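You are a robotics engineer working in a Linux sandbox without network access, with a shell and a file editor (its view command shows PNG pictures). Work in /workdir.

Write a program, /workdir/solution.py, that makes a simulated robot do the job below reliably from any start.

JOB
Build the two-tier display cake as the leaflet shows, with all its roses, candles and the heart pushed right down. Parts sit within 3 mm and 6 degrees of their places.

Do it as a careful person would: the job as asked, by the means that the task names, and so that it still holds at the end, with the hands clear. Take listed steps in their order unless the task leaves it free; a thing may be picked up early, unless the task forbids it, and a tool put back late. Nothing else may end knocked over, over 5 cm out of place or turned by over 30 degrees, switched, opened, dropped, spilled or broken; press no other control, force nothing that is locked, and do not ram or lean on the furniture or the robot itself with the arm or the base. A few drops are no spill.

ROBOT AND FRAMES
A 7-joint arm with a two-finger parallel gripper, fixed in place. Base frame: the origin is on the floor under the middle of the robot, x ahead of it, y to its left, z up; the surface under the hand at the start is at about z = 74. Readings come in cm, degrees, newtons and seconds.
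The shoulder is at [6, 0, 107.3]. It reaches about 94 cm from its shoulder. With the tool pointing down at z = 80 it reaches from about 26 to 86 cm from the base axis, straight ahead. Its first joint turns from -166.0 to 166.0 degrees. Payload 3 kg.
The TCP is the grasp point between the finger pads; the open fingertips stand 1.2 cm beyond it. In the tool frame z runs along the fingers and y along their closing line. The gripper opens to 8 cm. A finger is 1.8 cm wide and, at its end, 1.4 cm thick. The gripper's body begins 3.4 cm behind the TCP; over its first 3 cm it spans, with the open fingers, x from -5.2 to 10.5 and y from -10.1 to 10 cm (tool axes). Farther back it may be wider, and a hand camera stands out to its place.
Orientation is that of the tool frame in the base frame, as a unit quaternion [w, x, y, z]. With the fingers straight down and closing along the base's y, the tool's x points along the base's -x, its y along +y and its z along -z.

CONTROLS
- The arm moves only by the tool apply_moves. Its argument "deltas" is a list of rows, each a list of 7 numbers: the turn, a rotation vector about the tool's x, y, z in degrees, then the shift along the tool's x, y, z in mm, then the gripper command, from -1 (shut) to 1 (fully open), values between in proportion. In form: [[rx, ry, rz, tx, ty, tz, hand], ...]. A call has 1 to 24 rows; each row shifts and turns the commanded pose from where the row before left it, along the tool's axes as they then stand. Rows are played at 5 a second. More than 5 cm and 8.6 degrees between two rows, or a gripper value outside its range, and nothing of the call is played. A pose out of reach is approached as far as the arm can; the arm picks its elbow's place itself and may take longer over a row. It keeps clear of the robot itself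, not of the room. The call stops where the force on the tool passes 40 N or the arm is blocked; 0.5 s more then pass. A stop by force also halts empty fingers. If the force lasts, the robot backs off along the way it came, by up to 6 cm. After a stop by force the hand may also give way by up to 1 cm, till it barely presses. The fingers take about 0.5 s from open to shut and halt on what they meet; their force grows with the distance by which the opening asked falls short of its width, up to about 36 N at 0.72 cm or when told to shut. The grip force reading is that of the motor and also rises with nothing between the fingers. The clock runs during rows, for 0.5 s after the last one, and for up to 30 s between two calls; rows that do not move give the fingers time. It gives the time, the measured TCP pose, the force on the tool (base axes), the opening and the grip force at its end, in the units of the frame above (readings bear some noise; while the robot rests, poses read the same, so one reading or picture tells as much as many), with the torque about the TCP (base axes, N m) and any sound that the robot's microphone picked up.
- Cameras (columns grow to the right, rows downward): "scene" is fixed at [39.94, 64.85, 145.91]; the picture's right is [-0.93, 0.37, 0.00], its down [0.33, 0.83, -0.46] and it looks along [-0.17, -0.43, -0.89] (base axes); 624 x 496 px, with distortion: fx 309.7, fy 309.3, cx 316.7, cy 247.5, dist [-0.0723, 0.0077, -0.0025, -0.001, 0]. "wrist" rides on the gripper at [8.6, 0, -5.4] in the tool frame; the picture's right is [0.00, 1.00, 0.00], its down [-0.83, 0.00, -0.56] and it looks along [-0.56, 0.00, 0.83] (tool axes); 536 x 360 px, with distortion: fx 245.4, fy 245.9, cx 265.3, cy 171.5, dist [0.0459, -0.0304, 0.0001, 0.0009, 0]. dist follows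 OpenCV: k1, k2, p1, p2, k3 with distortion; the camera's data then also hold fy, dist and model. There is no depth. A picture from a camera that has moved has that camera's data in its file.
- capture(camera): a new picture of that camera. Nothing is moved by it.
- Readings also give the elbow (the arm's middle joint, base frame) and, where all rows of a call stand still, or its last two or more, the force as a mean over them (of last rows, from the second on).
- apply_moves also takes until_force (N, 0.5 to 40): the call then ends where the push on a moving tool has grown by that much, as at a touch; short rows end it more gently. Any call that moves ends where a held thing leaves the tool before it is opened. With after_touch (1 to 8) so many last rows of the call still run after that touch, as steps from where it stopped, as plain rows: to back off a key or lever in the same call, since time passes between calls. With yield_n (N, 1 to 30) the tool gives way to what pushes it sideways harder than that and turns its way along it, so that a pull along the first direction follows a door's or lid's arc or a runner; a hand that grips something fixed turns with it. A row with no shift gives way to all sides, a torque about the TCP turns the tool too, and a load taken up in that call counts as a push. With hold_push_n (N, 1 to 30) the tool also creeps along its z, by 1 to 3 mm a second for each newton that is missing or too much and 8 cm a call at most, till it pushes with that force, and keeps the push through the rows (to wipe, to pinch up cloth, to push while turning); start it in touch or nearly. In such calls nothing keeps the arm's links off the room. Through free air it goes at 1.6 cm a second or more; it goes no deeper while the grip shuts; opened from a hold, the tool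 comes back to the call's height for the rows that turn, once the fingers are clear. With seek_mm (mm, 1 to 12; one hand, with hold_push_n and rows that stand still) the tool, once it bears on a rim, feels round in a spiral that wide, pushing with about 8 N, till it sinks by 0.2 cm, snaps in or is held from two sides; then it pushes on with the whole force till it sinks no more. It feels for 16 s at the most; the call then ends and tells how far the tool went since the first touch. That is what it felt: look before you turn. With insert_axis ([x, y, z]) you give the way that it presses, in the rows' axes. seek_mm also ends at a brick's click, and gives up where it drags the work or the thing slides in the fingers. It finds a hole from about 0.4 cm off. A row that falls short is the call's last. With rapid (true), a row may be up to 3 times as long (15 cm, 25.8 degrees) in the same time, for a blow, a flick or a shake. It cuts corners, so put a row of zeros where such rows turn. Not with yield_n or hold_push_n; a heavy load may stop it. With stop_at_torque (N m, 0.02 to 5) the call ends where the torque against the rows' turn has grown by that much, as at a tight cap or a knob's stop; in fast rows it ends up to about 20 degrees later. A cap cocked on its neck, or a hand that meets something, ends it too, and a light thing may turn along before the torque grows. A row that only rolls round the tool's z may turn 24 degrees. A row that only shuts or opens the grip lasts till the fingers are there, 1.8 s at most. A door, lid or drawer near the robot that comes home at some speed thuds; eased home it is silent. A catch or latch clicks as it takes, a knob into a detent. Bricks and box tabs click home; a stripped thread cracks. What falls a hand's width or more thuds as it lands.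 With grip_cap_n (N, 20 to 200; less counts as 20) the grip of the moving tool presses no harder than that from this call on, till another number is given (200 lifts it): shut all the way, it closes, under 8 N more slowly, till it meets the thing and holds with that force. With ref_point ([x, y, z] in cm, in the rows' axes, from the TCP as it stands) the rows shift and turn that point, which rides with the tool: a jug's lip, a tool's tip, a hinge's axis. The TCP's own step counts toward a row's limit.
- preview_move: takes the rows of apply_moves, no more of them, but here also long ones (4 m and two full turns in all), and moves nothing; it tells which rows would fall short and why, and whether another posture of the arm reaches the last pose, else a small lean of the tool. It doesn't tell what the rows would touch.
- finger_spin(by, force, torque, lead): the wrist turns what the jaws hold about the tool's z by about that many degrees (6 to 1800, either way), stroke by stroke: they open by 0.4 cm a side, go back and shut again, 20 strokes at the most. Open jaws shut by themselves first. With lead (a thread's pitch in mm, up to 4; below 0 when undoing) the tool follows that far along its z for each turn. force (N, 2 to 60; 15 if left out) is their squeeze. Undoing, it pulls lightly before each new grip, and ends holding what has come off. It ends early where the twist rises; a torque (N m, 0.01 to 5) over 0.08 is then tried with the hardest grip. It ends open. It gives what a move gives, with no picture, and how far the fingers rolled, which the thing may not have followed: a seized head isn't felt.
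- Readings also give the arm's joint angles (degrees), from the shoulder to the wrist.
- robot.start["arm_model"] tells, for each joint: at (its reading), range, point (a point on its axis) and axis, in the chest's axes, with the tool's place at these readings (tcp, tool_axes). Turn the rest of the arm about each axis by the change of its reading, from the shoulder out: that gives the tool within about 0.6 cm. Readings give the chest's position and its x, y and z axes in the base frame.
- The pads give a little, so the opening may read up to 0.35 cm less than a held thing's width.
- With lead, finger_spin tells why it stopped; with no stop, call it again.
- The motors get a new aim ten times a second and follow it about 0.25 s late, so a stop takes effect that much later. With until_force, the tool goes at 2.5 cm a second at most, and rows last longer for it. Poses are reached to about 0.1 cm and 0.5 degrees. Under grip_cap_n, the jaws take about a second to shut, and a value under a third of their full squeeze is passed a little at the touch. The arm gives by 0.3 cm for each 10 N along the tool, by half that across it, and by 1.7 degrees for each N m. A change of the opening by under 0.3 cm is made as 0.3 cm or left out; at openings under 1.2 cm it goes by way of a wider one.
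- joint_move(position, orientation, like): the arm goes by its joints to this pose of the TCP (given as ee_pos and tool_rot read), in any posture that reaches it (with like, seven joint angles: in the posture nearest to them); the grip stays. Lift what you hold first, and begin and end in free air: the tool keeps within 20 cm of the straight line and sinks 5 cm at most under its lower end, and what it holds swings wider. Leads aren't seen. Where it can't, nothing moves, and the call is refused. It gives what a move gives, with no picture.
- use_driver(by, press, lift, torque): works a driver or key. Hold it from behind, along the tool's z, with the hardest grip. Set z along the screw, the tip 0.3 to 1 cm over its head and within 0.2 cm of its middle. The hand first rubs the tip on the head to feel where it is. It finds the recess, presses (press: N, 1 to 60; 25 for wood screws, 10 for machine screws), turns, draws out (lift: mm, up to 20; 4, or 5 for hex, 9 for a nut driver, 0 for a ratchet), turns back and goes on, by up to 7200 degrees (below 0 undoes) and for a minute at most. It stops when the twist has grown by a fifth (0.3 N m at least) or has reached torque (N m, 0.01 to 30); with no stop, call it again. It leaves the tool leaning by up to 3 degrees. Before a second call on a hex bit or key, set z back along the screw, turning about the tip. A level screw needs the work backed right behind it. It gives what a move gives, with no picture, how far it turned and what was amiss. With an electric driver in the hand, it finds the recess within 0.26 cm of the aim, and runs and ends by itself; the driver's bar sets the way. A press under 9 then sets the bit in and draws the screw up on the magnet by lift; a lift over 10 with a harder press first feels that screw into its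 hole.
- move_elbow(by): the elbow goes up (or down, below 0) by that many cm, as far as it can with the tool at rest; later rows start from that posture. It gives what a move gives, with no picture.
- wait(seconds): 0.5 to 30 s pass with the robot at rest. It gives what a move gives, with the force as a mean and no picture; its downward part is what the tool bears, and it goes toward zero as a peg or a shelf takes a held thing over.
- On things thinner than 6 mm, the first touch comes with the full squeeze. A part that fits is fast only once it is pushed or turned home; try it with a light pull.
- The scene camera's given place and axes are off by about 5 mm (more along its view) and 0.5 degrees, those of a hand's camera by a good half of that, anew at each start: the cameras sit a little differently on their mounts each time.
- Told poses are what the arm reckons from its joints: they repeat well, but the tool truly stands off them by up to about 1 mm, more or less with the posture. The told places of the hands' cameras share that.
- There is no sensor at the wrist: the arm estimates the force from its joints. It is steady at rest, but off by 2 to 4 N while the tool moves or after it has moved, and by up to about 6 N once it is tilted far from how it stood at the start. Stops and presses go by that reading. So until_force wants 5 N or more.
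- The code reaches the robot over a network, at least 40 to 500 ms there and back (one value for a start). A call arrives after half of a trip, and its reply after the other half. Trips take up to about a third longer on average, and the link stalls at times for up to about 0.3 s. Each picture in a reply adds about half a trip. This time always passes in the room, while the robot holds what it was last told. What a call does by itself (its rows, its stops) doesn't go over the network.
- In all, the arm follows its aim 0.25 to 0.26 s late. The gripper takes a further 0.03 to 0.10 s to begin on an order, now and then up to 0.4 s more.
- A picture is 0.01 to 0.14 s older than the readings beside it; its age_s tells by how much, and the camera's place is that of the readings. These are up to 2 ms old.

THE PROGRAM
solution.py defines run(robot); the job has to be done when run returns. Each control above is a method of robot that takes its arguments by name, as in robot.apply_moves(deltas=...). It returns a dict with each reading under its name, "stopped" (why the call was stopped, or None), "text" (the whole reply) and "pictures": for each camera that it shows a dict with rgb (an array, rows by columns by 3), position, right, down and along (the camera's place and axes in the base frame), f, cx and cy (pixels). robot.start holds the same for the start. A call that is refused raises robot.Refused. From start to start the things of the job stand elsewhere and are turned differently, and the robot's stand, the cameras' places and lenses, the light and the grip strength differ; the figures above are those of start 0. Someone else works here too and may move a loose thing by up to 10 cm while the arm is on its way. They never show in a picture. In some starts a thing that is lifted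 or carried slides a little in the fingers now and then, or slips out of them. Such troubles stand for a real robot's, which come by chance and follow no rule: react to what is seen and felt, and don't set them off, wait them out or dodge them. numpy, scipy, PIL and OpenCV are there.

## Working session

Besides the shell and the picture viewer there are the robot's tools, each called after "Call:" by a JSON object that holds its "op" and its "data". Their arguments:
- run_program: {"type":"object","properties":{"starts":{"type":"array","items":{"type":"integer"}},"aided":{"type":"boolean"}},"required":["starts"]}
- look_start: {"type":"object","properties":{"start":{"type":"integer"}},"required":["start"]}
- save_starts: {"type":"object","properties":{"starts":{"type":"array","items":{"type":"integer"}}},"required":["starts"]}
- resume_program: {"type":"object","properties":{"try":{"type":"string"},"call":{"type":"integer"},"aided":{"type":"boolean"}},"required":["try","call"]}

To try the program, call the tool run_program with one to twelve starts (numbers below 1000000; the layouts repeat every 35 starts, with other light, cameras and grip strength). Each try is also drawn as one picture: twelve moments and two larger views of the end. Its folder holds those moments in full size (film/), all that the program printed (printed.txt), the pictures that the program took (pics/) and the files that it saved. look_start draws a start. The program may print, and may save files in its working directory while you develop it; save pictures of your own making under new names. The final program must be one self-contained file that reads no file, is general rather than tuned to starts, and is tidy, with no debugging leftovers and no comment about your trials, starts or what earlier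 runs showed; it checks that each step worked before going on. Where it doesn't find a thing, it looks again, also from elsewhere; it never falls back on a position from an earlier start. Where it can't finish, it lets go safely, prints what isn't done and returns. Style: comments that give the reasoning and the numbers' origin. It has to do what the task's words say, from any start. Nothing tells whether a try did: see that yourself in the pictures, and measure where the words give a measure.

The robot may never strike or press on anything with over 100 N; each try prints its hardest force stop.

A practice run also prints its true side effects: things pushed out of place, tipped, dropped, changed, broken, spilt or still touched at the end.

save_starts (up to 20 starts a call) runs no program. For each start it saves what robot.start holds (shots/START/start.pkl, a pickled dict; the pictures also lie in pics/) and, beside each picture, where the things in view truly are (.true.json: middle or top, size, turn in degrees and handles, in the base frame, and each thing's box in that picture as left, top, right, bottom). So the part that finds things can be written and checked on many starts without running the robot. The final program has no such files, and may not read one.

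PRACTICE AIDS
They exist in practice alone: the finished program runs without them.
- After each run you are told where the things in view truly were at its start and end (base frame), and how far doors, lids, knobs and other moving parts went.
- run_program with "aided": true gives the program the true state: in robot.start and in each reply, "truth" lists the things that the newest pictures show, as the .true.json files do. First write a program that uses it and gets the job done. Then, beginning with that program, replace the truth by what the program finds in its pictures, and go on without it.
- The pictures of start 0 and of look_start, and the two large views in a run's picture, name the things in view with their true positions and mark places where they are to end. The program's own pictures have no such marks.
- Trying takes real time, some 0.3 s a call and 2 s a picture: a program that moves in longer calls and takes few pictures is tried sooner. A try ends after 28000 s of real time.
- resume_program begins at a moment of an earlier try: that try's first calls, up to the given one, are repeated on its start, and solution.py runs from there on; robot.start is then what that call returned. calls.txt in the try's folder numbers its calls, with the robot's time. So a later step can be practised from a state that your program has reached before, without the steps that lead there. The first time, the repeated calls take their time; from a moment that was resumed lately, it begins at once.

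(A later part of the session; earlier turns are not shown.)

Call:
{"op": "run_program", "data": {"starts": [338,312,313,314,315,316,317,318,319,320,321,322]}}

```text
start 338: the program ran to its end; ended at 1191 s after 660 calls; force stops 1, the hardest at 40 N; side effects: none; picture: runs/081_start338/film.png
truly, at the start (base frame, cm): cake pillar middle [40.7, 37.4, 75.1], turned -99.0 degrees; sugar rose middle [50.5, -12.2, 76.7], turned -76.0 degrees; cake pillar middle [47.0, 45.1, 75.1], turned 133.0 degrees; sugar rose middle [51.8, -17.3, 76.7], turned -76.0 degrees; cake pillar middle [78.8, 8.6, 75.4], turned 115.0 degrees; sugar rose middle [53.1, -22.3, 76.7], turned -76.0 degrees; cake pillar middle [44.4, 22.5, 75.1], turned 54.0 degrees; sugar rose middle [55.6, -10.9, 76.7], turned -76.0 degrees; separator plate middle [69.9, 40.1, 77.6], turned -66.0 degrees; top tier middle [75.3, 23.8, 76.7], turned -90.0 degrees; heart topper middle [78.1, -7.5, 74.6], turned -138.0 degrees; cake candle middle [56.9, -16.0, 78.9], turned -76.0 degrees; cake candle middle [58.2, -21.0, 78.9], turned -76.0 degrees; cake candle middle [60.6, -9.6, 78.9], turned -76.0 degrees; cake candle middle [61.9, -14.7, 78.9], turned -76.0 degrees; decoration block middle [56.9, -16.0, 75.5], turned -76.0 degrees
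truly, at the end (base frame, cm): cake pillar middle [68.0, 11.4, 83.9], turned -12.0 degrees; cake pillar middle [59.2, 11.4, 83.9], turned -8.0 degrees; sugar rose middle [63.7, 14.8, 81.9], turned 55.0 degrees; cake pillar middle [59.2, 2.7, 83.9], turned 149.0 degrees; sugar rose middle [55.9, 7.0, 81.9], turned 113.0 degrees; separator plate middle [63.6, 7.0, 87.8], turned -180.0 degrees; top tier middle [63.6, 7.0, 90.3], turned 180.0 degrees; heart topper middle [63.6, 7.0, 95.5], turned 92.0 degrees; cake candle middle [66.1, 9.4, 95.0], turned 24.0 degrees; cake candle middle [66.0, 4.6, 95.0], turned 165.0 degrees; cake candle middle [61.2, 4.6, 95.0], turned -6.0 degrees; cake candle middle [61.2, 9.5, 95.0], turned 109.0 degrees; display cake middle [63.6, 7.0, 78.1], turned -90.0 degrees; decoration block middle [56.9, -15.9, 75.5], turned -76.0 degrees; pillar block middle [54.6, 31.5, 75.5], turned -90.0 degrees
Trying again: the bar has been moved.
Trying again: the heart is not where it was.
The cake is built.

start 312: the program ran to its end; ended at 1035 s after 597 calls; force stops 0; side effects: none; picture: runs/081_start312/film.png
truly, at the start (base frame, cm): cake pillar middle [32.7, 12.5, 75.1], turned -142.0 degrees; sugar rose middle [60.9, -17.2, 76.7], turned -88.0 degrees; cake pillar middle [41.7, 0.0, 75.1], turned 136.0 degrees; sugar rose middle [61.1, -22.4, 76.7], turned -88.0 degrees; cake pillar middle [57.7, 36.9, 75.1], turned 90.0 degrees; sugar rose middle [61.3, -27.6, 76.7], turned -88.0 degrees; cake pillar middle [41.1, 29.3, 75.1], turned -12.0 degrees; sugar rose middle [66.1, -17.0, 76.7], turned -88.0 degrees; separator plate middle [74.5, 34.4, 77.6], turned -87.0 degrees; top tier middle [68.8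, 19.8, 76.7], turned -88.0 degrees; heart topper middle [38.0, -30.4, 74.6], turned -53.0 degrees; cake candle middle [66.3, -22.2, 78.9], turned -88.0 degrees; cake candle middle [66.5, -27.4, 78.9], turned -88.0 degrees; cake candle middle [71.3, -16.8, 78.9], turned -88.0 degrees; cake candle middle [71.5, -21.9, 78.9], turned -88.0 degrees; display cake middle [58.6, 2.0, 78.1], turned -90.0 degrees
truly, at the end (base frame, cm): sugar rose middle [66.5, 2.0, 81.9], turned 42.0 degrees; cake pillar middle [54.2, 6.4, 83.9], turned 10.0 degrees; cake pillar middle [63.0, -2.4, 83.9], turned -120.0 degrees; sugar rose middle [50.8, 2.0, 81.9], turned 24.0 degrees; cake pillar middle [54.3, -2.4, 83.9], turned 143.0 degrees; sugar rose middle [58.6, -5.8, 81.9], turned -57.0 degrees; separator plate middle [58.7, 1.9, 87.8], turned 90.0 degrees; top tier middle [58.7, 2.1, 90.3], turned 180.0 degrees; heart topper middle [58.7, 2.0, 95.5], turned -89.0 degrees; cake candle middle [56.3, 4.4, 95.0], turned 71.0 degrees; cake candle middle [61.1, 4.5, 95.0], turned -98.0 degrees; cake candle middle [61.1, -0.3, 95.0], turned -77.0 degrees; cake candle middle [56.3, -0.3, 95.0], turned 143.0 degrees; display cake middle [58.6, 2.0, 78.1], turned -90.0 degrees; pillar block middle [49.6, 26.5, 75.5], turned -90.0 degrees
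The cake is built.

start 313: the program ran to its end; ended at 1096 s after 602 calls; force stops 0; side effects: none; picture: runs/081_start313/film.png
truly, at the start (base frame, cm): cake pillar middle [64.3, -0.1, 75.1], turned -61.0 degrees; sugar rose middle [27.7, -41.3, 76.7], turned -135.0 degrees; cake pillar middle [37.1, -15.8, 75.1], turned -29.0 degrees; sugar rose middle [24.0, -45.0, 76.7], turned -135.0 degrees; cake pillar middle [64.4, -27.0, 75.1], turned 166.0 degrees; sugar rose middle [20.3, -48.6, 76.7], turned -135.0 degrees; cake pillar middle [36.2, -29.2, 75.1], turned -110.0 degrees; sugar rose middle [31.3, -45.0, 76.7], turned -135.0 degrees; separator plate middle [76.3, -17.5, 77.6], turned -112.0 degrees; top tier middle [70.1, -36.4, 76.7], turned -135.0 degrees; heart topper middle [40.2, -67.7, 74.6], turned -79.0 degrees; cake candle middle [27.6, -48.6, 78.9], turned -135.0 degrees; cake candle middle [24.0, -52.3, 78.9], turned -135.0 degrees; cake candle middle [35.0, -48.7, 78.9], turned -135.0 degrees; cake candle middle [31.3, -52.3, 78.9], turned -135.0 degrees; decoration block middle [27.6, -48.6, 75.5], turned -135.0 degrees
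truly, at the end (base frame, cm): sugar rose middle [55.4, -45.5, 81.9], turned -171.0 degrees; cake pillar middle [49.9, -46.3, 83.9], turned 174.0 degrees; sugar rose middle [55.4, -34.5, 81.9], turned -120.0 degrees; cake pillar middle [49.9, -33.8, 83.9], turned 30.0 degrees; sugar rose middle [44.4, -45.5, 81.9], turned 170.0 degrees; cake pillar middle [43.7, -40.0, 83.9], turned 115.0 degrees; sugar rose middle [44.4, -34.5, 81.9], turned 70.0 degrees; separator plate middle [49.9, -40.0, 87.8], turned 135.0 degrees; top tier middle [50.0, -39.9, 90.3], turned 134.0 degrees; heart topper middle [49.9, -39.9, 95.5], turned 45.0 degrees; cake candle middle [46.6, -39.9, 95.0], turned 178.0 degrees; cake candle middle [49.9, -43.4, 95.0], turned 20.0 degrees; cake candle middle [53.4, -40.0, 95.0], turned -42.0 degrees; cake candle middle [50.0, -36.6, 95.0], turned -112.0 degrees; display cake middle [49.9, -40.0, 78.1], turned -135.0 degrees; decoration block middle [27.6, -48.6, 75.5], turned -135.0 degrees
The cake is built.

start 314: the program ran to its end; ended at 1301 s after 703 calls; force stops 0; side effects: none; picture: runs/081_start314/film.png
truly, at the start (base frame, cm): cake pillar middle [33.1, 34.2, 75.1], turned -170.0 degrees; sugar rose middle [67.5, 24.7, 76.7], turned -39.0 degrees; cake pillar middle [38.5, 40.1, 75.1], turned 56.0 degrees; sugar rose middle [71.5, 21.4, 76.7], turned -39.0 degrees; cake pillar middle [45.4, 61.5, 75.1], turned -72.0 degrees; sugar rose middle [75.6, 18.1, 76.7], turned -39.0 degrees; cake pillar middle [26.2, 43.9, 75.1], turned 26.0 degrees; sugar rose middle [70.8, 28.7, 76.7], turned -39.0 degrees; separator plate middle [39.1, 76.7, 77.6], turned -28.0 degrees; top tier middle [53.5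, 67.6, 76.7], turned -43.0 degrees; heart topper middle [80.0, 40.1, 74.6], turned 90.0 degrees; cake candle middle [74.8, 25.4, 78.9], turned -39.0 degrees; cake candle middle [78.9, 22.1, 78.9], turned -39.0 degrees; cake candle middle [74.1, 32.7, 78.9], turned -39.0 degrees; cake candle middle [78.1, 29.4, 78.9], turned -39.0 degrees
truly, at the end (base frame, cm): cake pillar middle [51.5, 46.4, 83.9], turned 34.0 degrees; sugar rose middle [63.3, 40.9, 81.9], turned 85.0 degrees; cake pillar middle [57.7, 40.2, 83.9], turned -165.0 degrees; sugar rose middle [52.2, 51.9, 81.9], turned 86.0 degrees; cake pillar middle [57.7, 52.6, 83.9], turned -50.0 degrees; sugar rose middle [52.2, 40.9, 81.9], turned 176.0 degrees; separator plate middle [57.7, 46.4, 87.8], turned -45.0 degrees; top tier middle [57.7, 46.4, 90.3], turned -45.0 degrees; heart topper middle [57.7, 46.5, 95.5], turned 134.0 degrees; cake candle middle [57.7, 43.0, 95.0], turned -135.0 degrees; cake candle middle [61.1, 46.4, 95.0], turned 5.0 degrees; cake candle middle [57.7, 49.9, 95.0], turned -15.0 degrees; cake candle middle [54.3, 46.4, 95.0], turned 156.0 degrees; display cake middle [57.7, 46.4, 78.1], turned -45.0 degrees; pillar block middle [34.0, 57.3, 75.5], turned -45.0 degrees; decoration block middle [74.7, 25.3, 75.5], turned -40.0 degrees
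Trying again: the fingers missed the pillar.
The cake is built.

start 315: the program ran to its end; ended at 1156 s after 610 calls; force stops 0; side effects: none; picture: runs/081_start315/film.png
truly, at the start (base frame, cm): cake pillar middle [29.9, 43.0, 75.1], turned -109.0 degrees; sugar rose middle [63.3, 28.5, 76.7], turned -18.0 degrees; cake pillar middle [41.7, 62.4, 75.1], turned -12.0 degrees; sugar rose middle [68.3, 26.9, 76.7], turned -18.0 degrees; cake pillar middle [45.7, 36.6, 75.1], turned -140.0 degrees; sugar rose middle [73.2, 25.3, 76.7], turned -18.0 degrees; cake pillar middle [12.4, 67.3, 75.1], turned 110.0 degrees; sugar rose middle [64.9, 33.5, 76.7], turned -18.0 degrees; separator plate middle [36.0, 75.8, 77.6], turned -31.0 degrees; top tier middle [50.6, 70.1, 76.7], turned -45.0 degrees; heart topper middle [56.2, 17.3, 74.6], turned -114.0 degrees; cake candle middle [69.9, 31.9, 78.9], turned -18.0 degrees; cake candle middle [74.8, 30.3, 78.9], turned -18.0 degrees; cake candle middle [66.5, 38.4, 78.9], turned -18.0 degrees; cake candle middle [71.5, 36.8, 78.9], turned -18.0 degrees; pillar block middle [30.5, 60.9, 75.5], turned -45.0 degrees
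truly, at the end (base frame, cm): cake pillar middle [54.1, 56.1, 83.9], turned 84.0 degrees; sugar rose middle [59.7, 55.4, 81.9], turned -93.0 degrees; cake pillar middle [48.0, 49.9, 83.9], turned -145.0 degrees; sugar rose middle [59.6, 44.4, 81.9], turned 177.0 degrees; cake pillar middle [54.1, 43.8, 83.9], turned 90.0 degrees; sugar rose middle [48.6, 55.5, 81.9], turned 177.0 degrees; sugar rose middle [48.6, 44.4, 81.9], turned 145.0 degrees; separator plate middle [54.2, 49.9, 87.8], turned -44.0 degrees; top tier middle [54.2, 50.0, 90.3], turned -45.0 degrees; heart topper middle [54.2, 50.0, 95.5], turned 135.0 degrees; cake candle middle [54.2, 46.6, 95.0], turned 30.0 degrees; cake candle middle [54.2, 53.4, 95.0], turned -134.0 degrees; cake candle middle [57.6, 49.9, 95.0], turned 7.0 degrees; cake candle middle [50.8, 50.0, 95.0], turned -33.0 degrees; display cake middle [54.2, 49.9, 78.1], turned -45.0 degrees; decoration block middle [69.9, 31.9, 75.5], turned -18.0 degrees
Trying again: the fingers missed the pillar.
The cake is built.

start 316: the program ran to its end; ended at 1249 s after 711 calls; force stops 0; side effects: none; picture: runs/081_start316/film.png
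truly, at the start (base frame, cm): cake pillar middle [42.0, -5.8, 75.1], turned -10.0 degrees; sugar rose middle [62.0, -27.4, 76.7], turned -117.0 degrees; cake pillar middle [43.9, 9.5, 75.1], turned -160.0 degrees; sugar rose middle [59.6, -32.0, 76.7], turned -117.0 degrees; cake pillar middle [80.8, -1.5, 75.1], turned 40.0 degrees; sugar rose middle [57.3, -36.7, 76.7], turned -117.0 degrees; cake pillar middle [79.0, -12.3, 75.1], turned -149.0 degrees; sugar rose middle [66.6, -29.7, 76.7], turned -117.0 degrees; separator plate middle [70.5, 27.6, 77.6], turned -57.0 degrees; top tier middle [74.2, 9.0, 76.7], turned -90.0 degrees; heart topper middle [44.8, -30.9, 74.6], turned -135.0 degrees; cake candle middle [64.3, -34.3, 78.9], turned -117.0 degrees; cake candle middle [62.0, -39.0, 78.9], turned -117.0 degrees; cake candle middle [71.3, -32.0, 78.9], turned -117.0 degrees; cake candle middle [68.9, -36.7, 78.9], turned -117.0 degrees; display cake middle [63.6, -8.0, 78.1], turned -90.0 degrees
truly, at the end (base frame, cm): cake pillar middle [68.0, -12.4, 83.9], turned -142.0 degrees; sugar rose middle [55.9, -8.0, 81.9], turned 82.0 degrees; cake pillar middle [59.2, -12.3, 83.9], turned 120.0 degrees; sugar rose middle [63.7, -0.2, 81.9], turned 43.0 degrees; cake pillar middle [59.3, -3.5, 83.9], turned -96.0 degrees; sugar rose middle [63.7, -15.8, 81.9], turned 113.0 degrees; separator plate middle [63.7, -8.0, 87.8], turned 179.0 degrees; top tier middle [63.6, -8.0, 90.3], turned 179.0 degrees; heart topper middle [63.6, -8.0, 95.5], turned 89.0 degrees; cake candle middle [66.0, -10.3, 95.0], turned 162.0 degrees; cake candle middle [61.2, -5.5, 95.0], turned -137.0 degrees; cake candle middle [66.1, -5.5, 95.0], turned 92.0 degrees; cake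 candle middle [61.2, -10.3, 95.0], turned -76.0 degrees; display cake middle [63.7, -8.0, 78.1], turned -90.0 degrees; pillar block middle [54.6, 16.5, 75.5], turned -90.0 degrees; decoration block middle [64.3, -34.3, 75.5], turned -117.0 degrees
The cake is built.

start 317: the program ran to its end; ended at 983 s after 549 calls; force stops 0; side effects: none; picture: runs/081_start317/film.png
truly, at the start (base frame, cm): cake pillar middle [53.2, 34.4, 75.1], turned -118.0 degrees; sugar rose middle [65.3, -25.7, 76.7], turned -101.0 degrees; cake pillar middle [35.3, 21.2, 75.1], turned -86.0 degrees; sugar rose middle [64.3, -30.8, 76.7], turned -101.0 degrees; cake pillar middle [35.2, 0.6, 75.1], turned -142.0 degrees; sugar rose middle [63.2, -35.9, 76.7], turned -101.0 degrees; cake pillar middle [44.7, 24.7, 75.1], turned -41.0 degrees; sugar rose middle [70.4, -26.7, 76.7], turned -101.0 degrees; separator plate middle [70.0, 25.0, 77.6], turned -46.0 degrees; top tier middle [75.3, 8.8, 76.7], turned -90.0 degrees; heart topper middle [46.5, -22.1, 74.6], turned -105.0 degrees; cake candle middle [69.4, -31.8, 78.9], turned -101.0 degrees; cake candle middle [68.3, -36.9, 78.9], turned -101.0 degrees; cake candle middle [75.5, -27.8, 78.9], turned -101.0 degrees; cake candle middle [74.5, -32.8, 78.9], turned -101.0 degrees; display cake middle [63.6, -8.0, 78.1], turned -90.0 degrees
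truly, at the end (base frame, cm): cake pillar middle [68.1, -12.4, 83.9], turned -151.0 degrees; sugar rose middle [63.6, -15.8, 81.9], turned 58.0 degrees; cake pillar middle [59.3, -12.4, 83.9], turned 179.0 degrees; sugar rose middle [63.7, -0.2, 81.9], turned -21.0 degrees; cake pillar middle [59.3, -3.6, 83.9], turned 50.0 degrees; sugar rose middle [55.9, -8.0, 81.9], turned -111.0 degrees; separator plate middle [63.8, -8.0, 87.8], turned 180.0 degrees; top tier middle [63.7, -8.0, 90.3], turned 180.0 degrees; heart topper middle [63.7, -8.0, 95.5], turned 91.0 degrees; cake candle middle [61.3, -10.3, 95.0], turned -72.0 degrees; cake candle middle [61.3, -5.5, 95.0], turned 58.0 degrees; cake candle middle [66.1, -10.3, 95.0], turned -152.0 degrees; cake candle middle [66.1, -5.6, 95.0], turned -2.0 degrees; display cake middle [63.6, -8.0, 78.1], turned -90.0 degrees; pillar block middle [54.6, 16.5, 75.5], turned -90.0 degrees; decoration block middle [69.4, -31.8, 75.5], turned -101.0 degrees
The cake is built.

start 318: the program ran to its end; ended at 1077 s after 637 calls; force stops 0; side effects: none; picture: runs/081_start318/film.png
truly, at the start (base frame, cm): cake pillar middle [44.5, 54.1, 75.1], turned -12.0 degrees; sugar rose middle [67.0, 23.8, 76.7], turned -17.0 degrees; cake pillar middle [23.6, 33.1, 75.1], turned -72.0 degrees; sugar rose middle [72.0, 22.3, 76.7], turned -17.0 degrees; cake pillar middle [39.3, 56.4, 75.1], turned -45.0 degrees; sugar rose middle [88.4, 21.9, 74.9], turned 163.0 degrees; cake pillar middle [18.5, 53.5, 75.1], turned -98.0 degrees; sugar rose middle [68.5, 28.8, 76.7], turned -17.0 degrees; separator plate middle [34.8, 69.1, 77.6], turned -57.0 degrees; top tier middle [50.6, 63.0,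 76.7], turned -45.0 degrees; heart topper middle [50.2, 14.4, 74.6], turned 116.0 degrees; cake candle middle [73.5, 27.2, 78.9], turned -17.0 degrees; cake candle middle [78.5, 25.7, 78.9], turned -17.0 degrees; cake candle middle [70.1, 33.8, 78.9], turned -17.0 degrees; cake candle middle [75.1, 32.2, 78.9], turned -17.0 degrees
truly, at the end (base frame, cm): cake pillar middle [48.0, 42.8, 83.9], turned 90.0 degrees; sugar rose middle [59.7, 48.3, 81.9], turned -72.0 degrees; cake pillar middle [54.1, 49.1, 83.9], turned 76.0 degrees; sugar rose middle [59.7, 37.3, 81.9], turned -12.0 degrees; cake pillar middle [54.2, 36.6, 83.9], turned -152.0 degrees; sugar rose middle [48.7, 37.3, 81.9], turned 141.0 degrees; sugar rose middle [48.6, 48.3, 81.9], turned -23.0 degrees; separator plate middle [54.2, 42.9, 87.8], turned -134.0 degrees; top tier middle [54.1, 42.9, 90.3], turned 135.0 degrees; heart topper middle [54.1, 42.8, 95.5], turned 135.0 degrees; cake candle middle [57.5, 42.9, 95.0], turned -72.0 degrees; cake candle middle [54.2, 46.3, 95.0], turned 108.0 degrees; cake candle middle [50.7, 42.8, 95.0], turned -172.0 degrees; cake candle middle [54.2, 39.4, 95.0], turned 18.0 degrees; display cake middle [54.2, 42.8, 78.1], turned -45.0 degrees; pillar block middle [30.5, 53.8, 75.5], turned -45.0 degrees
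The cake is built.

start 319: the program ran to its end; ended at 1946 s after 885 calls; force stops 0; side effects: none; picture: runs/081_start319/film.png
truly, at the start (base frame, cm): cake pillar middle [43.0, 1.1, 75.1], turned 175.0 degrees; sugar rose middle [45.2, -28.8, 76.7], turned -70.0 degrees; cake pillar middle [75.1, 0.9, 75.1], turned -151.0 degrees; sugar rose middle [47.0, -33.7, 76.7], turned -70.0 degrees; cake pillar middle [56.5, 10.5, 75.1], turned -162.0 degrees; sugar rose middle [48.7, -38.6, 76.7], turned -70.0 degrees; cake pillar middle [73.5, -15.8, 75.1], turned -96.0 degrees; sugar rose middle [50.1, -27.0, 76.7], turned -70.0 degrees; separator plate middle [66.3, 24.8, 77.6], turned -87.0 degrees; top tier middle [70.3, 10.1, 76.7], turned -90.0 degrees; heart topper middle [72.7, -23.5, 74.6], turned 83.0 degrees; cake candle middle [51.9, -31.9, 78.9], turned -70.0 degrees; cake candle middle [53.6, -36.8, 78.9], turned -70.0 degrees; cake candle middle [55.0, -25.3, 78.9], turned -70.0 degrees; cake candle middle [56.8, -30.2, 78.9], turned -70.0 degrees; pillar block middle [49.6, 16.5, 75.5], turned -90.0 degrees
truly, at the end (base frame, cm): cake pillar middle [62.9, -12.4, 83.9], turned -120.0 degrees; sugar rose middle [50.8, -7.9, 81.9], turned 129.0 degrees; cake pillar middle [54.2, -3.6, 83.9], turned -6.0 degrees; cake pillar middle [54.0, -12.3, 83.9], turned 115.0 degrees; sugar rose middle [58.5, -15.7, 81.9], turned -129.0 degrees; separator plate middle [58.5, -8.0, 87.8], turned 180.0 degrees; top tier middle [58.5, -8.1, 90.3], turned 179.0 degrees; heart topper middle [58.5, -8.1, 95.5], turned -91.0 degrees; cake candle middle [60.8, -10.5, 95.0], turned 28.0 degrees; cake candle middle [56.1, -5.6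, 95.0], turned 37.0 degrees; cake candle middle [60.9, -5.7, 95.0], turned 131.0 degrees; cake candle middle [56.0, -10.4, 95.0], turned -51.0 degrees; display cake middle [58.5, -8.0, 78.1], turned -91.0 degrees; pillar block middle [49.6, 16.5, 75.5], turned -90.0 degrees; decoration block middle [51.9, -31.9, 75.5], turned -70.0 degrees
The cake is built.

start 320: the program ran to its end; ended at 1509 s after 771 calls; force stops 0; side effects: none; picture: runs/081_start320/film.png
truly, at the start (base frame, cm): cake pillar middle [49.3, 29.0, 75.1], turned -95.0 degrees; sugar rose middle [56.9, -25.7, 76.7], turned -93.0 degrees; cake pillar middle [68.8, 9.9, 75.1], turned 77.0 degrees; sugar rose middle [56.6, -30.9, 76.7], turned -93.0 degrees; cake pillar middle [66.5, 14.2, 75.1], turned 98.0 degrees; sugar rose middle [56.4, -36.1, 76.7], turned -93.0 degrees; cake pillar middle [90.3, 19.2, 75.1], turned -70.0 degrees; sugar rose middle [62.1, -26.0, 76.7], turned -93.0 degrees; separator plate middle [71.4, 25.1, 77.6], turned -83.0 degrees; top tier middle [81.2, 9.0, 76.7], turned -89.0 degrees; heart topper middle [84.4, -40.2, 74.6], turned -22.0 degrees; cake candle middle [61.8, -31.2, 78.9], turned -93.0 degrees; cake candle middle [61.6, -36.4, 78.9], turned -93.0 degrees; cake candle middle [67.3, -26.3, 78.9], turned -93.0 degrees; cake candle middle [67.0, -31.5, 78.9], turned -93.0 degrees; decoration block middle [61.8, -31.2, 75.5], turned -93.0 degrees
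truly, at the end (base frame, cm): cake pillar middle [73.0, -12.4, 83.9], turned 161.0 degrees; cake pillar middle [64.3, -12.4, 83.9], turned 142.0 degrees; sugar rose middle [68.6, -15.8, 81.9], turned 117.0 degrees; cake pillar middle [64.3, -3.6, 83.9], turned -19.0 degrees; sugar rose middle [60.9, -8.0, 81.9], turned 137.0 degrees; separator plate middle [68.7, -8.0, 87.8], turned 180.0 degrees; top tier middle [68.7, -7.9, 90.3], turned 89.0 degrees; heart topper middle [68.7, -7.9, 95.5], turned 92.0 degrees; cake candle middle [66.4, -5.5, 95.0], turned 67.0 degrees; cake candle middle [71.2, -5.5, 95.0], turned 67.0 degrees; cake candle middle [71.1, -10.3, 95.0], turned 136.0 degrees; cake candle middle [66.3, -10.3, 95.0], turned -53.0 degrees; display cake middle [68.6, -8.0, 78.1], turned -90.0 degrees; decoration block middle [61.7, -31.2, 75.5], turned -94.0 degrees; pillar block middle [58.1, 20.1, 75.5], turned -90.0 degrees
The cake is built.

start 321: the program ran to its end; ended at 1268 s after 653 calls; force stops 0; side effects: none; picture: runs/081_start321/film.png
truly, at the start (base frame, cm): cake pillar middle [10.2, 67.6, 75.1], turned -17.0 degrees; sugar rose middle [53.8, 32.4, 76.7], turned -53.0 degrees; cake pillar middle [21.4, 62.6, 75.1], turned -135.0 degrees; sugar rose middle [57.0, 28.3, 76.7], turned -53.0 degrees; cake pillar middle [26.2, 48.9, 75.1], turned 21.0 degrees; sugar rose middle [60.1, 24.1, 76.7], turned -53.0 degrees; cake pillar middle [21.6, 41.8, 75.1], turned -131.0 degrees; sugar rose middle [58.0, 35.6, 76.7], turned -53.0 degrees; separator plate middle [29.9, 82.9, 77.6], turned -13.0 degrees; top tier middle [46.9, 74.6, 76.7], turned -45.0 degrees; heart topper middle [79.1, 41.0,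 74.6], turned 132.0 degrees; cake candle middle [61.1, 31.4, 78.9], turned -53.0 degrees; cake candle middle [64.3, 27.3, 78.9], turned -53.0 degrees; cake candle middle [62.1, 38.7, 78.9], turned -53.0 degrees; cake candle middle [65.3, 34.6, 78.9], turned -53.0 degrees
truly, at the end (base frame, cm): cake pillar middle [50.6, 47.2, 83.9], turned -146.0 degrees; cake pillar middle [44.5, 53.5, 83.9], turned 75.0 degrees; sugar rose middle [56.2, 47.9, 81.9], turned -178.0 degrees; cake pillar middle [56.9, 53.4, 83.9], turned -144.0 degrees; sugar rose middle [45.1, 47.9, 81.9], turned -147.0 degrees; separator plate middle [50.6, 53.5, 87.8], turned -45.0 degrees; top tier middle [50.6, 53.4, 90.3], turned 46.0 degrees; heart topper middle [50.6, 53.4, 95.5], turned 135.0 degrees; cake candle middle [50.6, 50.0, 95.0], turned 52.0 degrees; cake candle middle [50.6, 56.8, 95.0], turned 84.0 degrees; cake candle middle [54.0, 53.4, 95.0], turned -144.0 degrees; cake candle middle [47.1, 53.4, 95.0], turned 152.0 degrees; display cake middle [50.6, 53.5, 78.1], turned -45.0 degrees; decoration block middle [61.1, 31.4, 75.5], turned -53.0 degrees; pillar block middle [26.9, 64.4, 75.5], turned -45.0 degrees
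Trying again: the arm was stopped: stopped in row 7: the held thing left the tool; the commanded pose is now the measured one.
The cake is built.

start 322: the program ran to its end; ended at 1432 s after 792 calls; force stops 0; side effects: none; picture: runs/081_start322/film.png
truly, at the start (base frame, cm): cake pillar middle [49.1, 76.2, 75.1], turned 40.0 degrees; sugar rose middle [66.2, 19.8, 76.7], turned -23.0 degrees; cake pillar middle [25.8, 28.9, 75.1], turned 102.0 degrees; sugar rose middle [71.0, 17.8, 76.7], turned -23.0 degrees; cake pillar middle [37.9, 37.9, 75.1], turned -130.0 degrees; sugar rose middle [75.8, 15.8, 76.7], turned -23.0 degrees; cake pillar middle [61.3, 58.4, 75.1], turned -41.0 degrees; sugar rose middle [68.2, 24.6, 76.7], turned -23.0 degrees; separator plate middle [31.3, 70.0, 77.6], turned -38.0 degrees; top tier middle [50.6, 63.0, 76.7], turned -45.0 degrees; heart topper middle [53.3, 13.2, 74.6], turned -179.0 degrees; cake candle middle [73.0, 22.6, 78.9], turned -23.0 degrees; cake candle middle [77.8, 20.6, 78.9], turned -23.0 degrees; cake candle middle [70.2, 29.4, 78.9], turned -23.0 degrees; cake candle middle [75.0, 27.4, 78.9], turned -23.0 degrees
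truly, at the end (base frame, cm): cake pillar middle [47.9, 42.8, 83.9], turned 133.0 degrees; sugar rose middle [59.5, 37.2, 81.9], turned 172.0 degrees; cake pillar middle [54.1, 49.0, 83.9], turned 24.0 degrees; sugar rose middle [48.6, 48.4, 81.9], turned -157.0 degrees; cake pillar middle [54.0, 36.6, 83.9], turned 158.0 degrees; sugar rose middle [48.6, 37.3, 81.9], turned 2.0 degrees; separator plate middle [54.1, 42.8, 87.8], turned 135.0 degrees; top tier middle [54.0, 42.8, 90.3], turned 135.0 degrees; heart topper middle [54.0, 42.8, 95.5], turned 135.0 degrees; cake candle middle [57.4, 42.7, 95.0], turned -38.0 degrees; cake candle middle [54.0, 46.1, 95.0], turned 71.0 degrees; cake candle middle [50.6, 42.8, 95.0], turned -39.0 degrees; cake candle middle [54.0, 39.4, 95.0], turned -106.0 degrees; display cake middle [54.1, 42.8, 78.1], turned -45.0 degrees; pillar block middle [30.5, 53.8, 75.5], turned -45.0 degrees; decoration block middle [73.0, 22.5, 75.5], turned -23.0 degrees
The cake is built.
```

```bash
cd /workdir && cat runs/081_start338/printed.txt; grep -v "apply_moves$\|capture$\|joint_move$" runs/081_start338/calls.txt | head; ls runs/081_start338/pics | head -4; cat $(ls runs/081_start338/pics/*.json | sed -n 5p) | head -c 600; echo; sed -n '/^class Arm/,/^class View/p' solution.py | head -130
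```

```text
Trying again: the bar has been moved.
Trying again: the heart is not where it was.
The cake is built.
000_scene.json
000_scene.png
000_wrist.json
000_wrist.png
{"position": [60.18, 8.03, 117.97], "right": [0.1733, 0.9849, -0.0023], "down": [0.9772, -0.1717, 0.1249], "along": [0.1226, -0.0239, -0.9922], "f": 245.4, "cx": 265.3, "cy": 171.5, "fy": 245.9, "dist": [0.0459, -0.0304, 0.0001, 0.0009, 0], "model": "radial", "age_s": 0.056}
class Arm:
    """The robot's controls in base-frame terms, with the newest readings."""

    def __init__(self, robot):
        self.robot = robot
        self.opening = 8.0
        self.note(robot.start)

    def note(self, reply):
        self.p = np.array(reply["ee_pos"], float)
        w, x, y, z = reply["tool_rot"]
        self.R = Rotation.from_quat([x, y, z, w]).as_matrix()
        self.q = np.array(reply["joint angles"], float)
        self.width = float(reply["gripper_width"])
        self.stopped = reply.get("stopped")

    def play(self, rows, **options):
        """Plays rows of (turn, shift); tells whether they all ran."""
        hand = self.opening / 4 - 1
        rows = [[float(v) for v in row] + [float(hand)] for row in rows]
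        for first in range(0, len(rows), 24):
            self.note(self.robot.apply_moves(deltas=rows[first:first + 24], **options))
            if self.stopped:
                return False
        return True

    def must(self, arrived):
        if not arrived:
            raise Setback("the arm was stopped: %s" % self.stopped)

    def glide(self, p, R=None, pace=3.0, turn_pace=6.0, ease=True, **options):
        """A straight move at `pace` cm and `turn_pace` degrees a row at most."""
        start, origin = self.p, self.R
        vector = np.zeros(3) if R is None else turn_vector(origin.T @ R)
        count = max(dist(p, start) / pace, np.degrees(np.linalg.norm(vector)) / turn_pace, 1)
        # Easing makes the fastest row 1.5 times the mean. Each call, of 24 rows at most, ends
        # at rest, so a long move is eased call by call.
        ease = ease and count > 1
        count *= 1.5 if ease else 1
        calls = int(np.ceil(count / 24))
        t = np.linspace(0, 1, int(np.ceil(count / calls)) + 1)
        t = t * t * (3 - 2 * t) if ease else t
        for call in range(calls):
            shares = (call + t) / calls
            rows = [[*np.degrees(vector * step),
                     *(10 * step * (p - start) @ origin @ turn_by(vector * share))]
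                    for share, step in zip(shares, np.diff(shares))]
            if not self.play(rows, **options):
                return False
        return True

    def shift(self, by, **options):
        return self.glide(self.p + by, **options)

    def settle(self, p, R):
        """Takes out what a move left over (poses are reached to about 0.1 cm, 0.5 degrees)."""
        for _ in range(2):
            if dist(p, self.p) < 0.03 and angle_of(self.R.T @ R) < 0.3:
                break
            self.glide(p, R, pace=0.5, turn_pace=2)

    def feel(self, by, force=5.0, pace=0.1):
        """Moves slowly until something pushes back; tells whether it did.

        The force reading errs by up to 4 N on the move, so a touch counts only if it repeats.
        """
        goal, R, last = self.p + by, self.R, None
        for _ in range(5):
            if self.glide(goal, R, pace=pace, ease=False, until_force=force):
                return False
            if force > 8 or (last is not None and dist(self.p, last) < 0.12):
                break
            last = self.p
        return True

    def swing_to(self, posture):
        p, R = forward(posture)
        x, y, z, w = Rotation.from_matrix(R).as_quat()
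        self.note(self.robot.joint_move(position=[float(v) for v in p],
                                        orientation=[float(v) for v in (w, x, y, z)],
                                        like=[float(v) for v in posture]))
        return not self.stopped

    def set_opening(self, opening):
        self.opening = float(np.clip(opening, 0, 8))
        self.play([[0] * 6] * 2)

    def squeeze(self, newtons=200):
        self.opening = 0.0
        self.play([[0] * 6] * 3, grip_cap_n=newtons)


# --------------------------------------------------------------------------------------
# Pictures
# --------------------------------------------------------------------------------------

def ramp(values, zero, one):
    return np.clip((values - zero) / (one - zero), 0, 1)


def colour_classes(rgb):
    """How much each pixel looks like each colour of the kit, from 0 to 1.

    The bounds lie halfway between the colours' log ratios, red/green and green/blue: wood
    (0.3, 0.35), gold (0.3, 1.1), orange (0.9, 1.5), pink (0.35, -0.05), red (1.3, -0.4).
    """
    red, green, blue = np.moveaxis(np.log(cv2.GaussianBlur(rgb, (0, 0), 0.6) + 4), -1, 0)
    warm, yellow = red - green, green - blue
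    golden = yellow - 1.3 * warm
    classes = {
        # Graded, since the table's sheen comes near to a shaded white.
        "white": (ramp(green, np.log(55), np.log(200)) * ramp(np.abs(warm), 0.24, 0.14)
                  * ramp(yellow, 0.4, 0.25)),
        "wood": (ramp(warm, 0.12, 0.22) * ramp(warm, 0.7, 0.55) * ramp(yellow, 0.08, 0.2)
                 * ramp(golden, 0.45, 0.25)),
        "gold": ramp(golden, 0.15, 0.4) * ramp(warm, 0.7, 0.55) * ramp(warm, -0.2, -0.05),
        "orange": ramp(warm, 0.55, 0.75) * ramp(yellow, 0.3, 0.7),
        "pink": ramp(warm, 0.15, 0.27) * ramp(warm, 0.9, 0.7) * ramp(yellow, 0.2, 0.08),
        "red": ramp(warm, 0.45, 0.8) * ramp(yellow, 0.3, 0.0),
        "green": ramp(warm, -0.08, -0.25) * ramp(yellow, 0.1, 0.3)}
    # The tier's outline is now its pink side, now its rim of white pearls.
    return dict(classes, pale=np.maximum(classes["white"], classes["pink"]))


class View:
```

View /workdir/runs/081_start338/film.png

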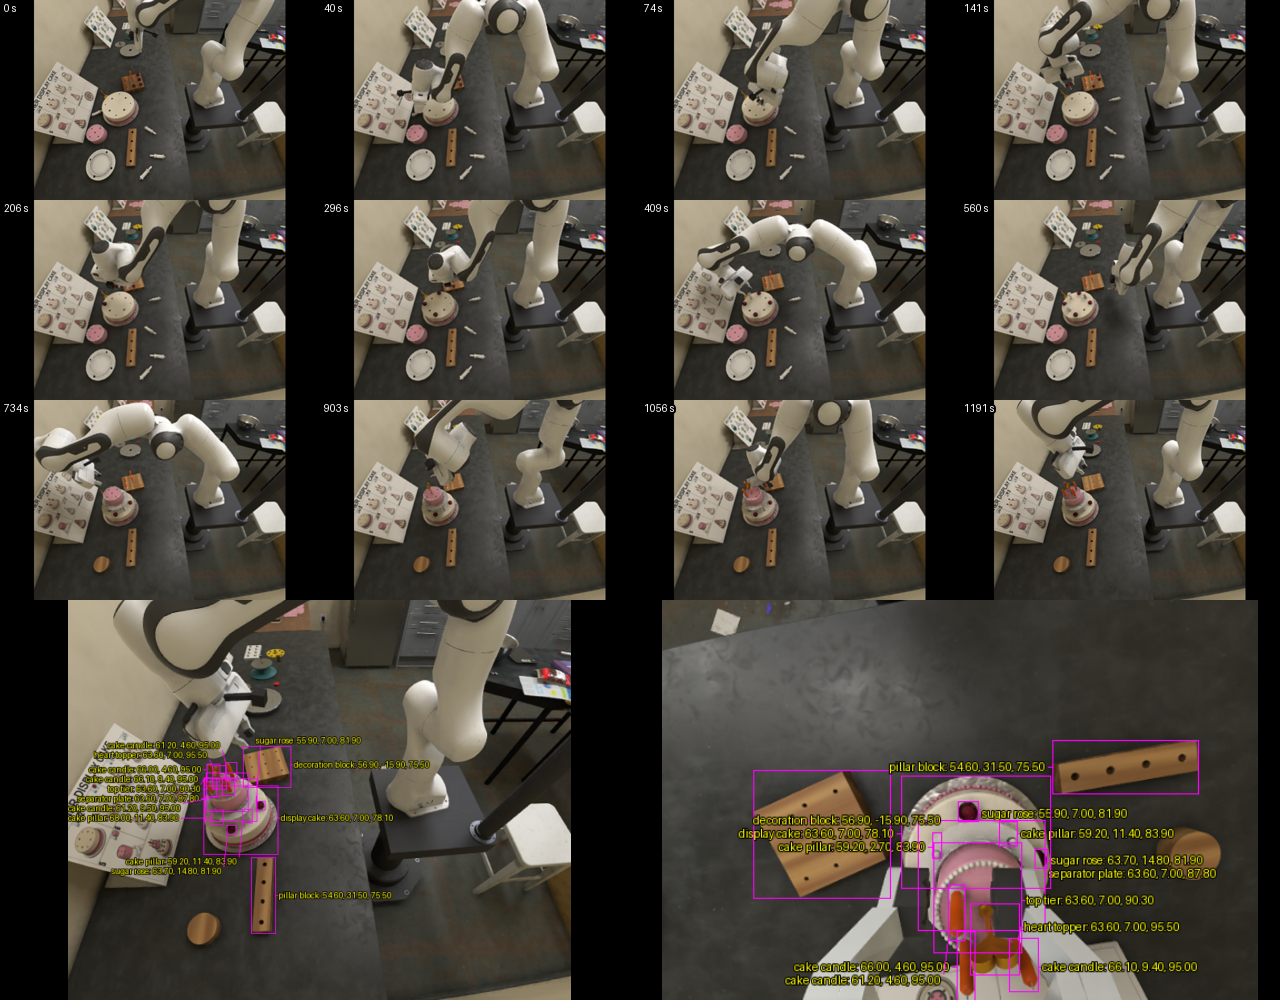

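```bash
cd /workdir && cmp solution.py tmp/final_v4.py && echo same && wc solution.py && ls | head -50
```

```text
same
  2803  17192 137213 solution.py
__pycache__
dev
pics
runs
shots
solution.py
start0
tmp
```

```bash
cd /workdir && ls runs | tail -5 && ls runs/081* | head -20; d=$(ls -d runs/081*/*338* runs/081*338* 2>/dev/null | head -1); echo $d; ls $d; cat $d/printed.txt | head -40; grep -n -i "force\|stop" $d/calls.txt | head -20
```

```text
081_start319
081_start320
081_start321
081_start322
081_start338
runs/081_start312:
calls.txt
film
film.png
pics
printed.txt
solution.py

runs/081_start313:
calls.txt
film
film.png
pics
printed.txt
solution.py

runs/081_start314:
calls.txt
film
film.png
runs/081_start338
calls.txt
film
film.png
pics
printed.txt
solution.py
Trying again: the bar has been moved.
Trying again: the heart is not where it was.
The cake is built.
```

```bash
cd /workdir && wc -l runs/081_start338/calls.txt && sed -n 1,400p runs/081_start338/calls.txt | cut -c1-140 | head -150
```

```text
660 runs/081_start338/calls.txt
1 0.1 s capture
2 0.3 s capture
3 3.7 s joint_move
4 3.9 s capture
5 6.5 s apply_moves
6 6.6 s capture
7 9.7 s joint_move
8 9.8 s capture
9 11.9 s apply_moves
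10 12.0 s capture
11 14.1 s apply_moves
12 14.2 s capture
13 16.4 s apply_moves
14 16.6 s capture
15 19.8 s apply_moves
16 19.9 s capture
17 22.9 s joint_move
18 23.1 s capture
19 26.7 s apply_moves
20 30.1 s apply_moves
21 30.3 s capture
22 40.1 s joint_move
23 40.2 s capture
24 42.2 s apply_moves
25 43.8 s apply_moves
26 45.6 s joint_move
27 47.5 s joint_move
28 49.4 s joint_move
29 51.2 s joint_move
30 52.9 s apply_moves
31 53.0 s capture
32 56.4 s apply_moves
33 57.3 s apply_moves
34 58.1 s apply_moves
35 60.1 s apply_moves
36 61.6 s apply_moves
37 63.2 s apply_moves
38 65.2 s apply_moves
39 68.4 s apply_moves
40 70.2 s joint_move
41 71.9 s joint_move
42 73.7 s joint_move
43 75.4 s joint_move
44 76.9 s apply_moves
45 80.7 s apply_moves
46 85.4 s apply_moves
47 86.7 s apply_moves
48 87.6 s apply_moves
49 88.6 s apply_moves
50 90.8 s apply_moves
51 92.6 s apply_moves
52 94.4 s joint_move
53 96.2 s joint_move
54 96.3 s capture
55 99.6 s apply_moves
56 99.8 s capture
57 102.0 s apply_moves
58 102.2 s capture
59 117.4 s apply_moves
60 117.5 s capture
61 121.4 s apply_moves
62 125.1 s apply_moves
63 125.2 s capture
64 128.6 s apply_moves
65 129.5 s apply_moves
66 130.3 s apply_moves
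67 132.3 s apply_moves
68 133.7 s apply_moves
69 135.4 s apply_moves
70 137.4 s apply_moves
71 140.7 s apply_moves
72 140.8 s capture
73 143.5 s apply_moves
74 143.7 s capture
75 146.2 s apply_moves
76 147.0 s apply_moves
77 147.8 s apply_moves
78 152.1 s apply_moves
79 155.0 s apply_moves
80 156.5 s apply_moves
81 158.5 s apply_moves
82 159.8 s apply_moves
83 162.0 s apply_moves
84 162.1 s capture
85 173.6 s apply_moves
86 173.7 s capture
87 177.5 s apply_moves
88 181.4 s joint_move
89 183.4 s joint_move
90 185.5 s joint_move
91 186.5 s apply_moves
92 186.6 s capture
93 190.1 s apply_moves
94 191.0 s apply_moves
95 191.8 s apply_moves
96 193.9 s apply_moves
97 195.3 s apply_moves
98 196.9 s apply_moves
99 198.9 s apply_moves
100 200.6 s apply_moves
101 202.7 s joint_move
102 203.0 s capture
103 206.1 s joint_move
104 208.5 s joint_move
105 208.6 s capture
106 211.1 s apply_moves
107 212.0 s apply_moves
108 212.8 s apply_moves
109 217.0 s apply_moves
110 220.0 s apply_moves
111 221.3 s apply_moves
112 223.4 s apply_moves
113 224.7 s apply_moves
114 226.9 s apply_moves
115 227.0 s capture
116 234.9 s apply_moves
117 235.0 s capture
118 238.6 s apply_moves
119 241.1 s joint_move
120 243.1 s joint_move
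121 244.3 s apply_moves
122 244.4 s capture
123 247.8 s apply_moves
124 248.7 s apply_moves
125 249.5 s apply_moves
126 251.7 s apply_moves
127 253.2 s apply_moves
128 254.8 s apply_moves
129 256.9 s apply_moves
130 259.4 s apply_moves
131 261.7 s joint_move
132 263.3 s joint_move
133 263.4 s capture
134 268.7 s joint_move
135 268.8 s capture
136 271.3 s apply_moves
137 275.5 s apply_moves
138 278.7 s apply_moves
139 280.2 s apply_moves
140 282.1 s apply_moves
141 283.5 s apply_moves
142 285.8 s apply_moves
143 285.9 s capture
144 290.9 s joint_move
145 293.2 s joint_move
146 293.3 s capture
147 296.5 s apply_moves
148 298.7 s joint_move
149 300.4 s joint_move
150 302.2 s joint_move
```

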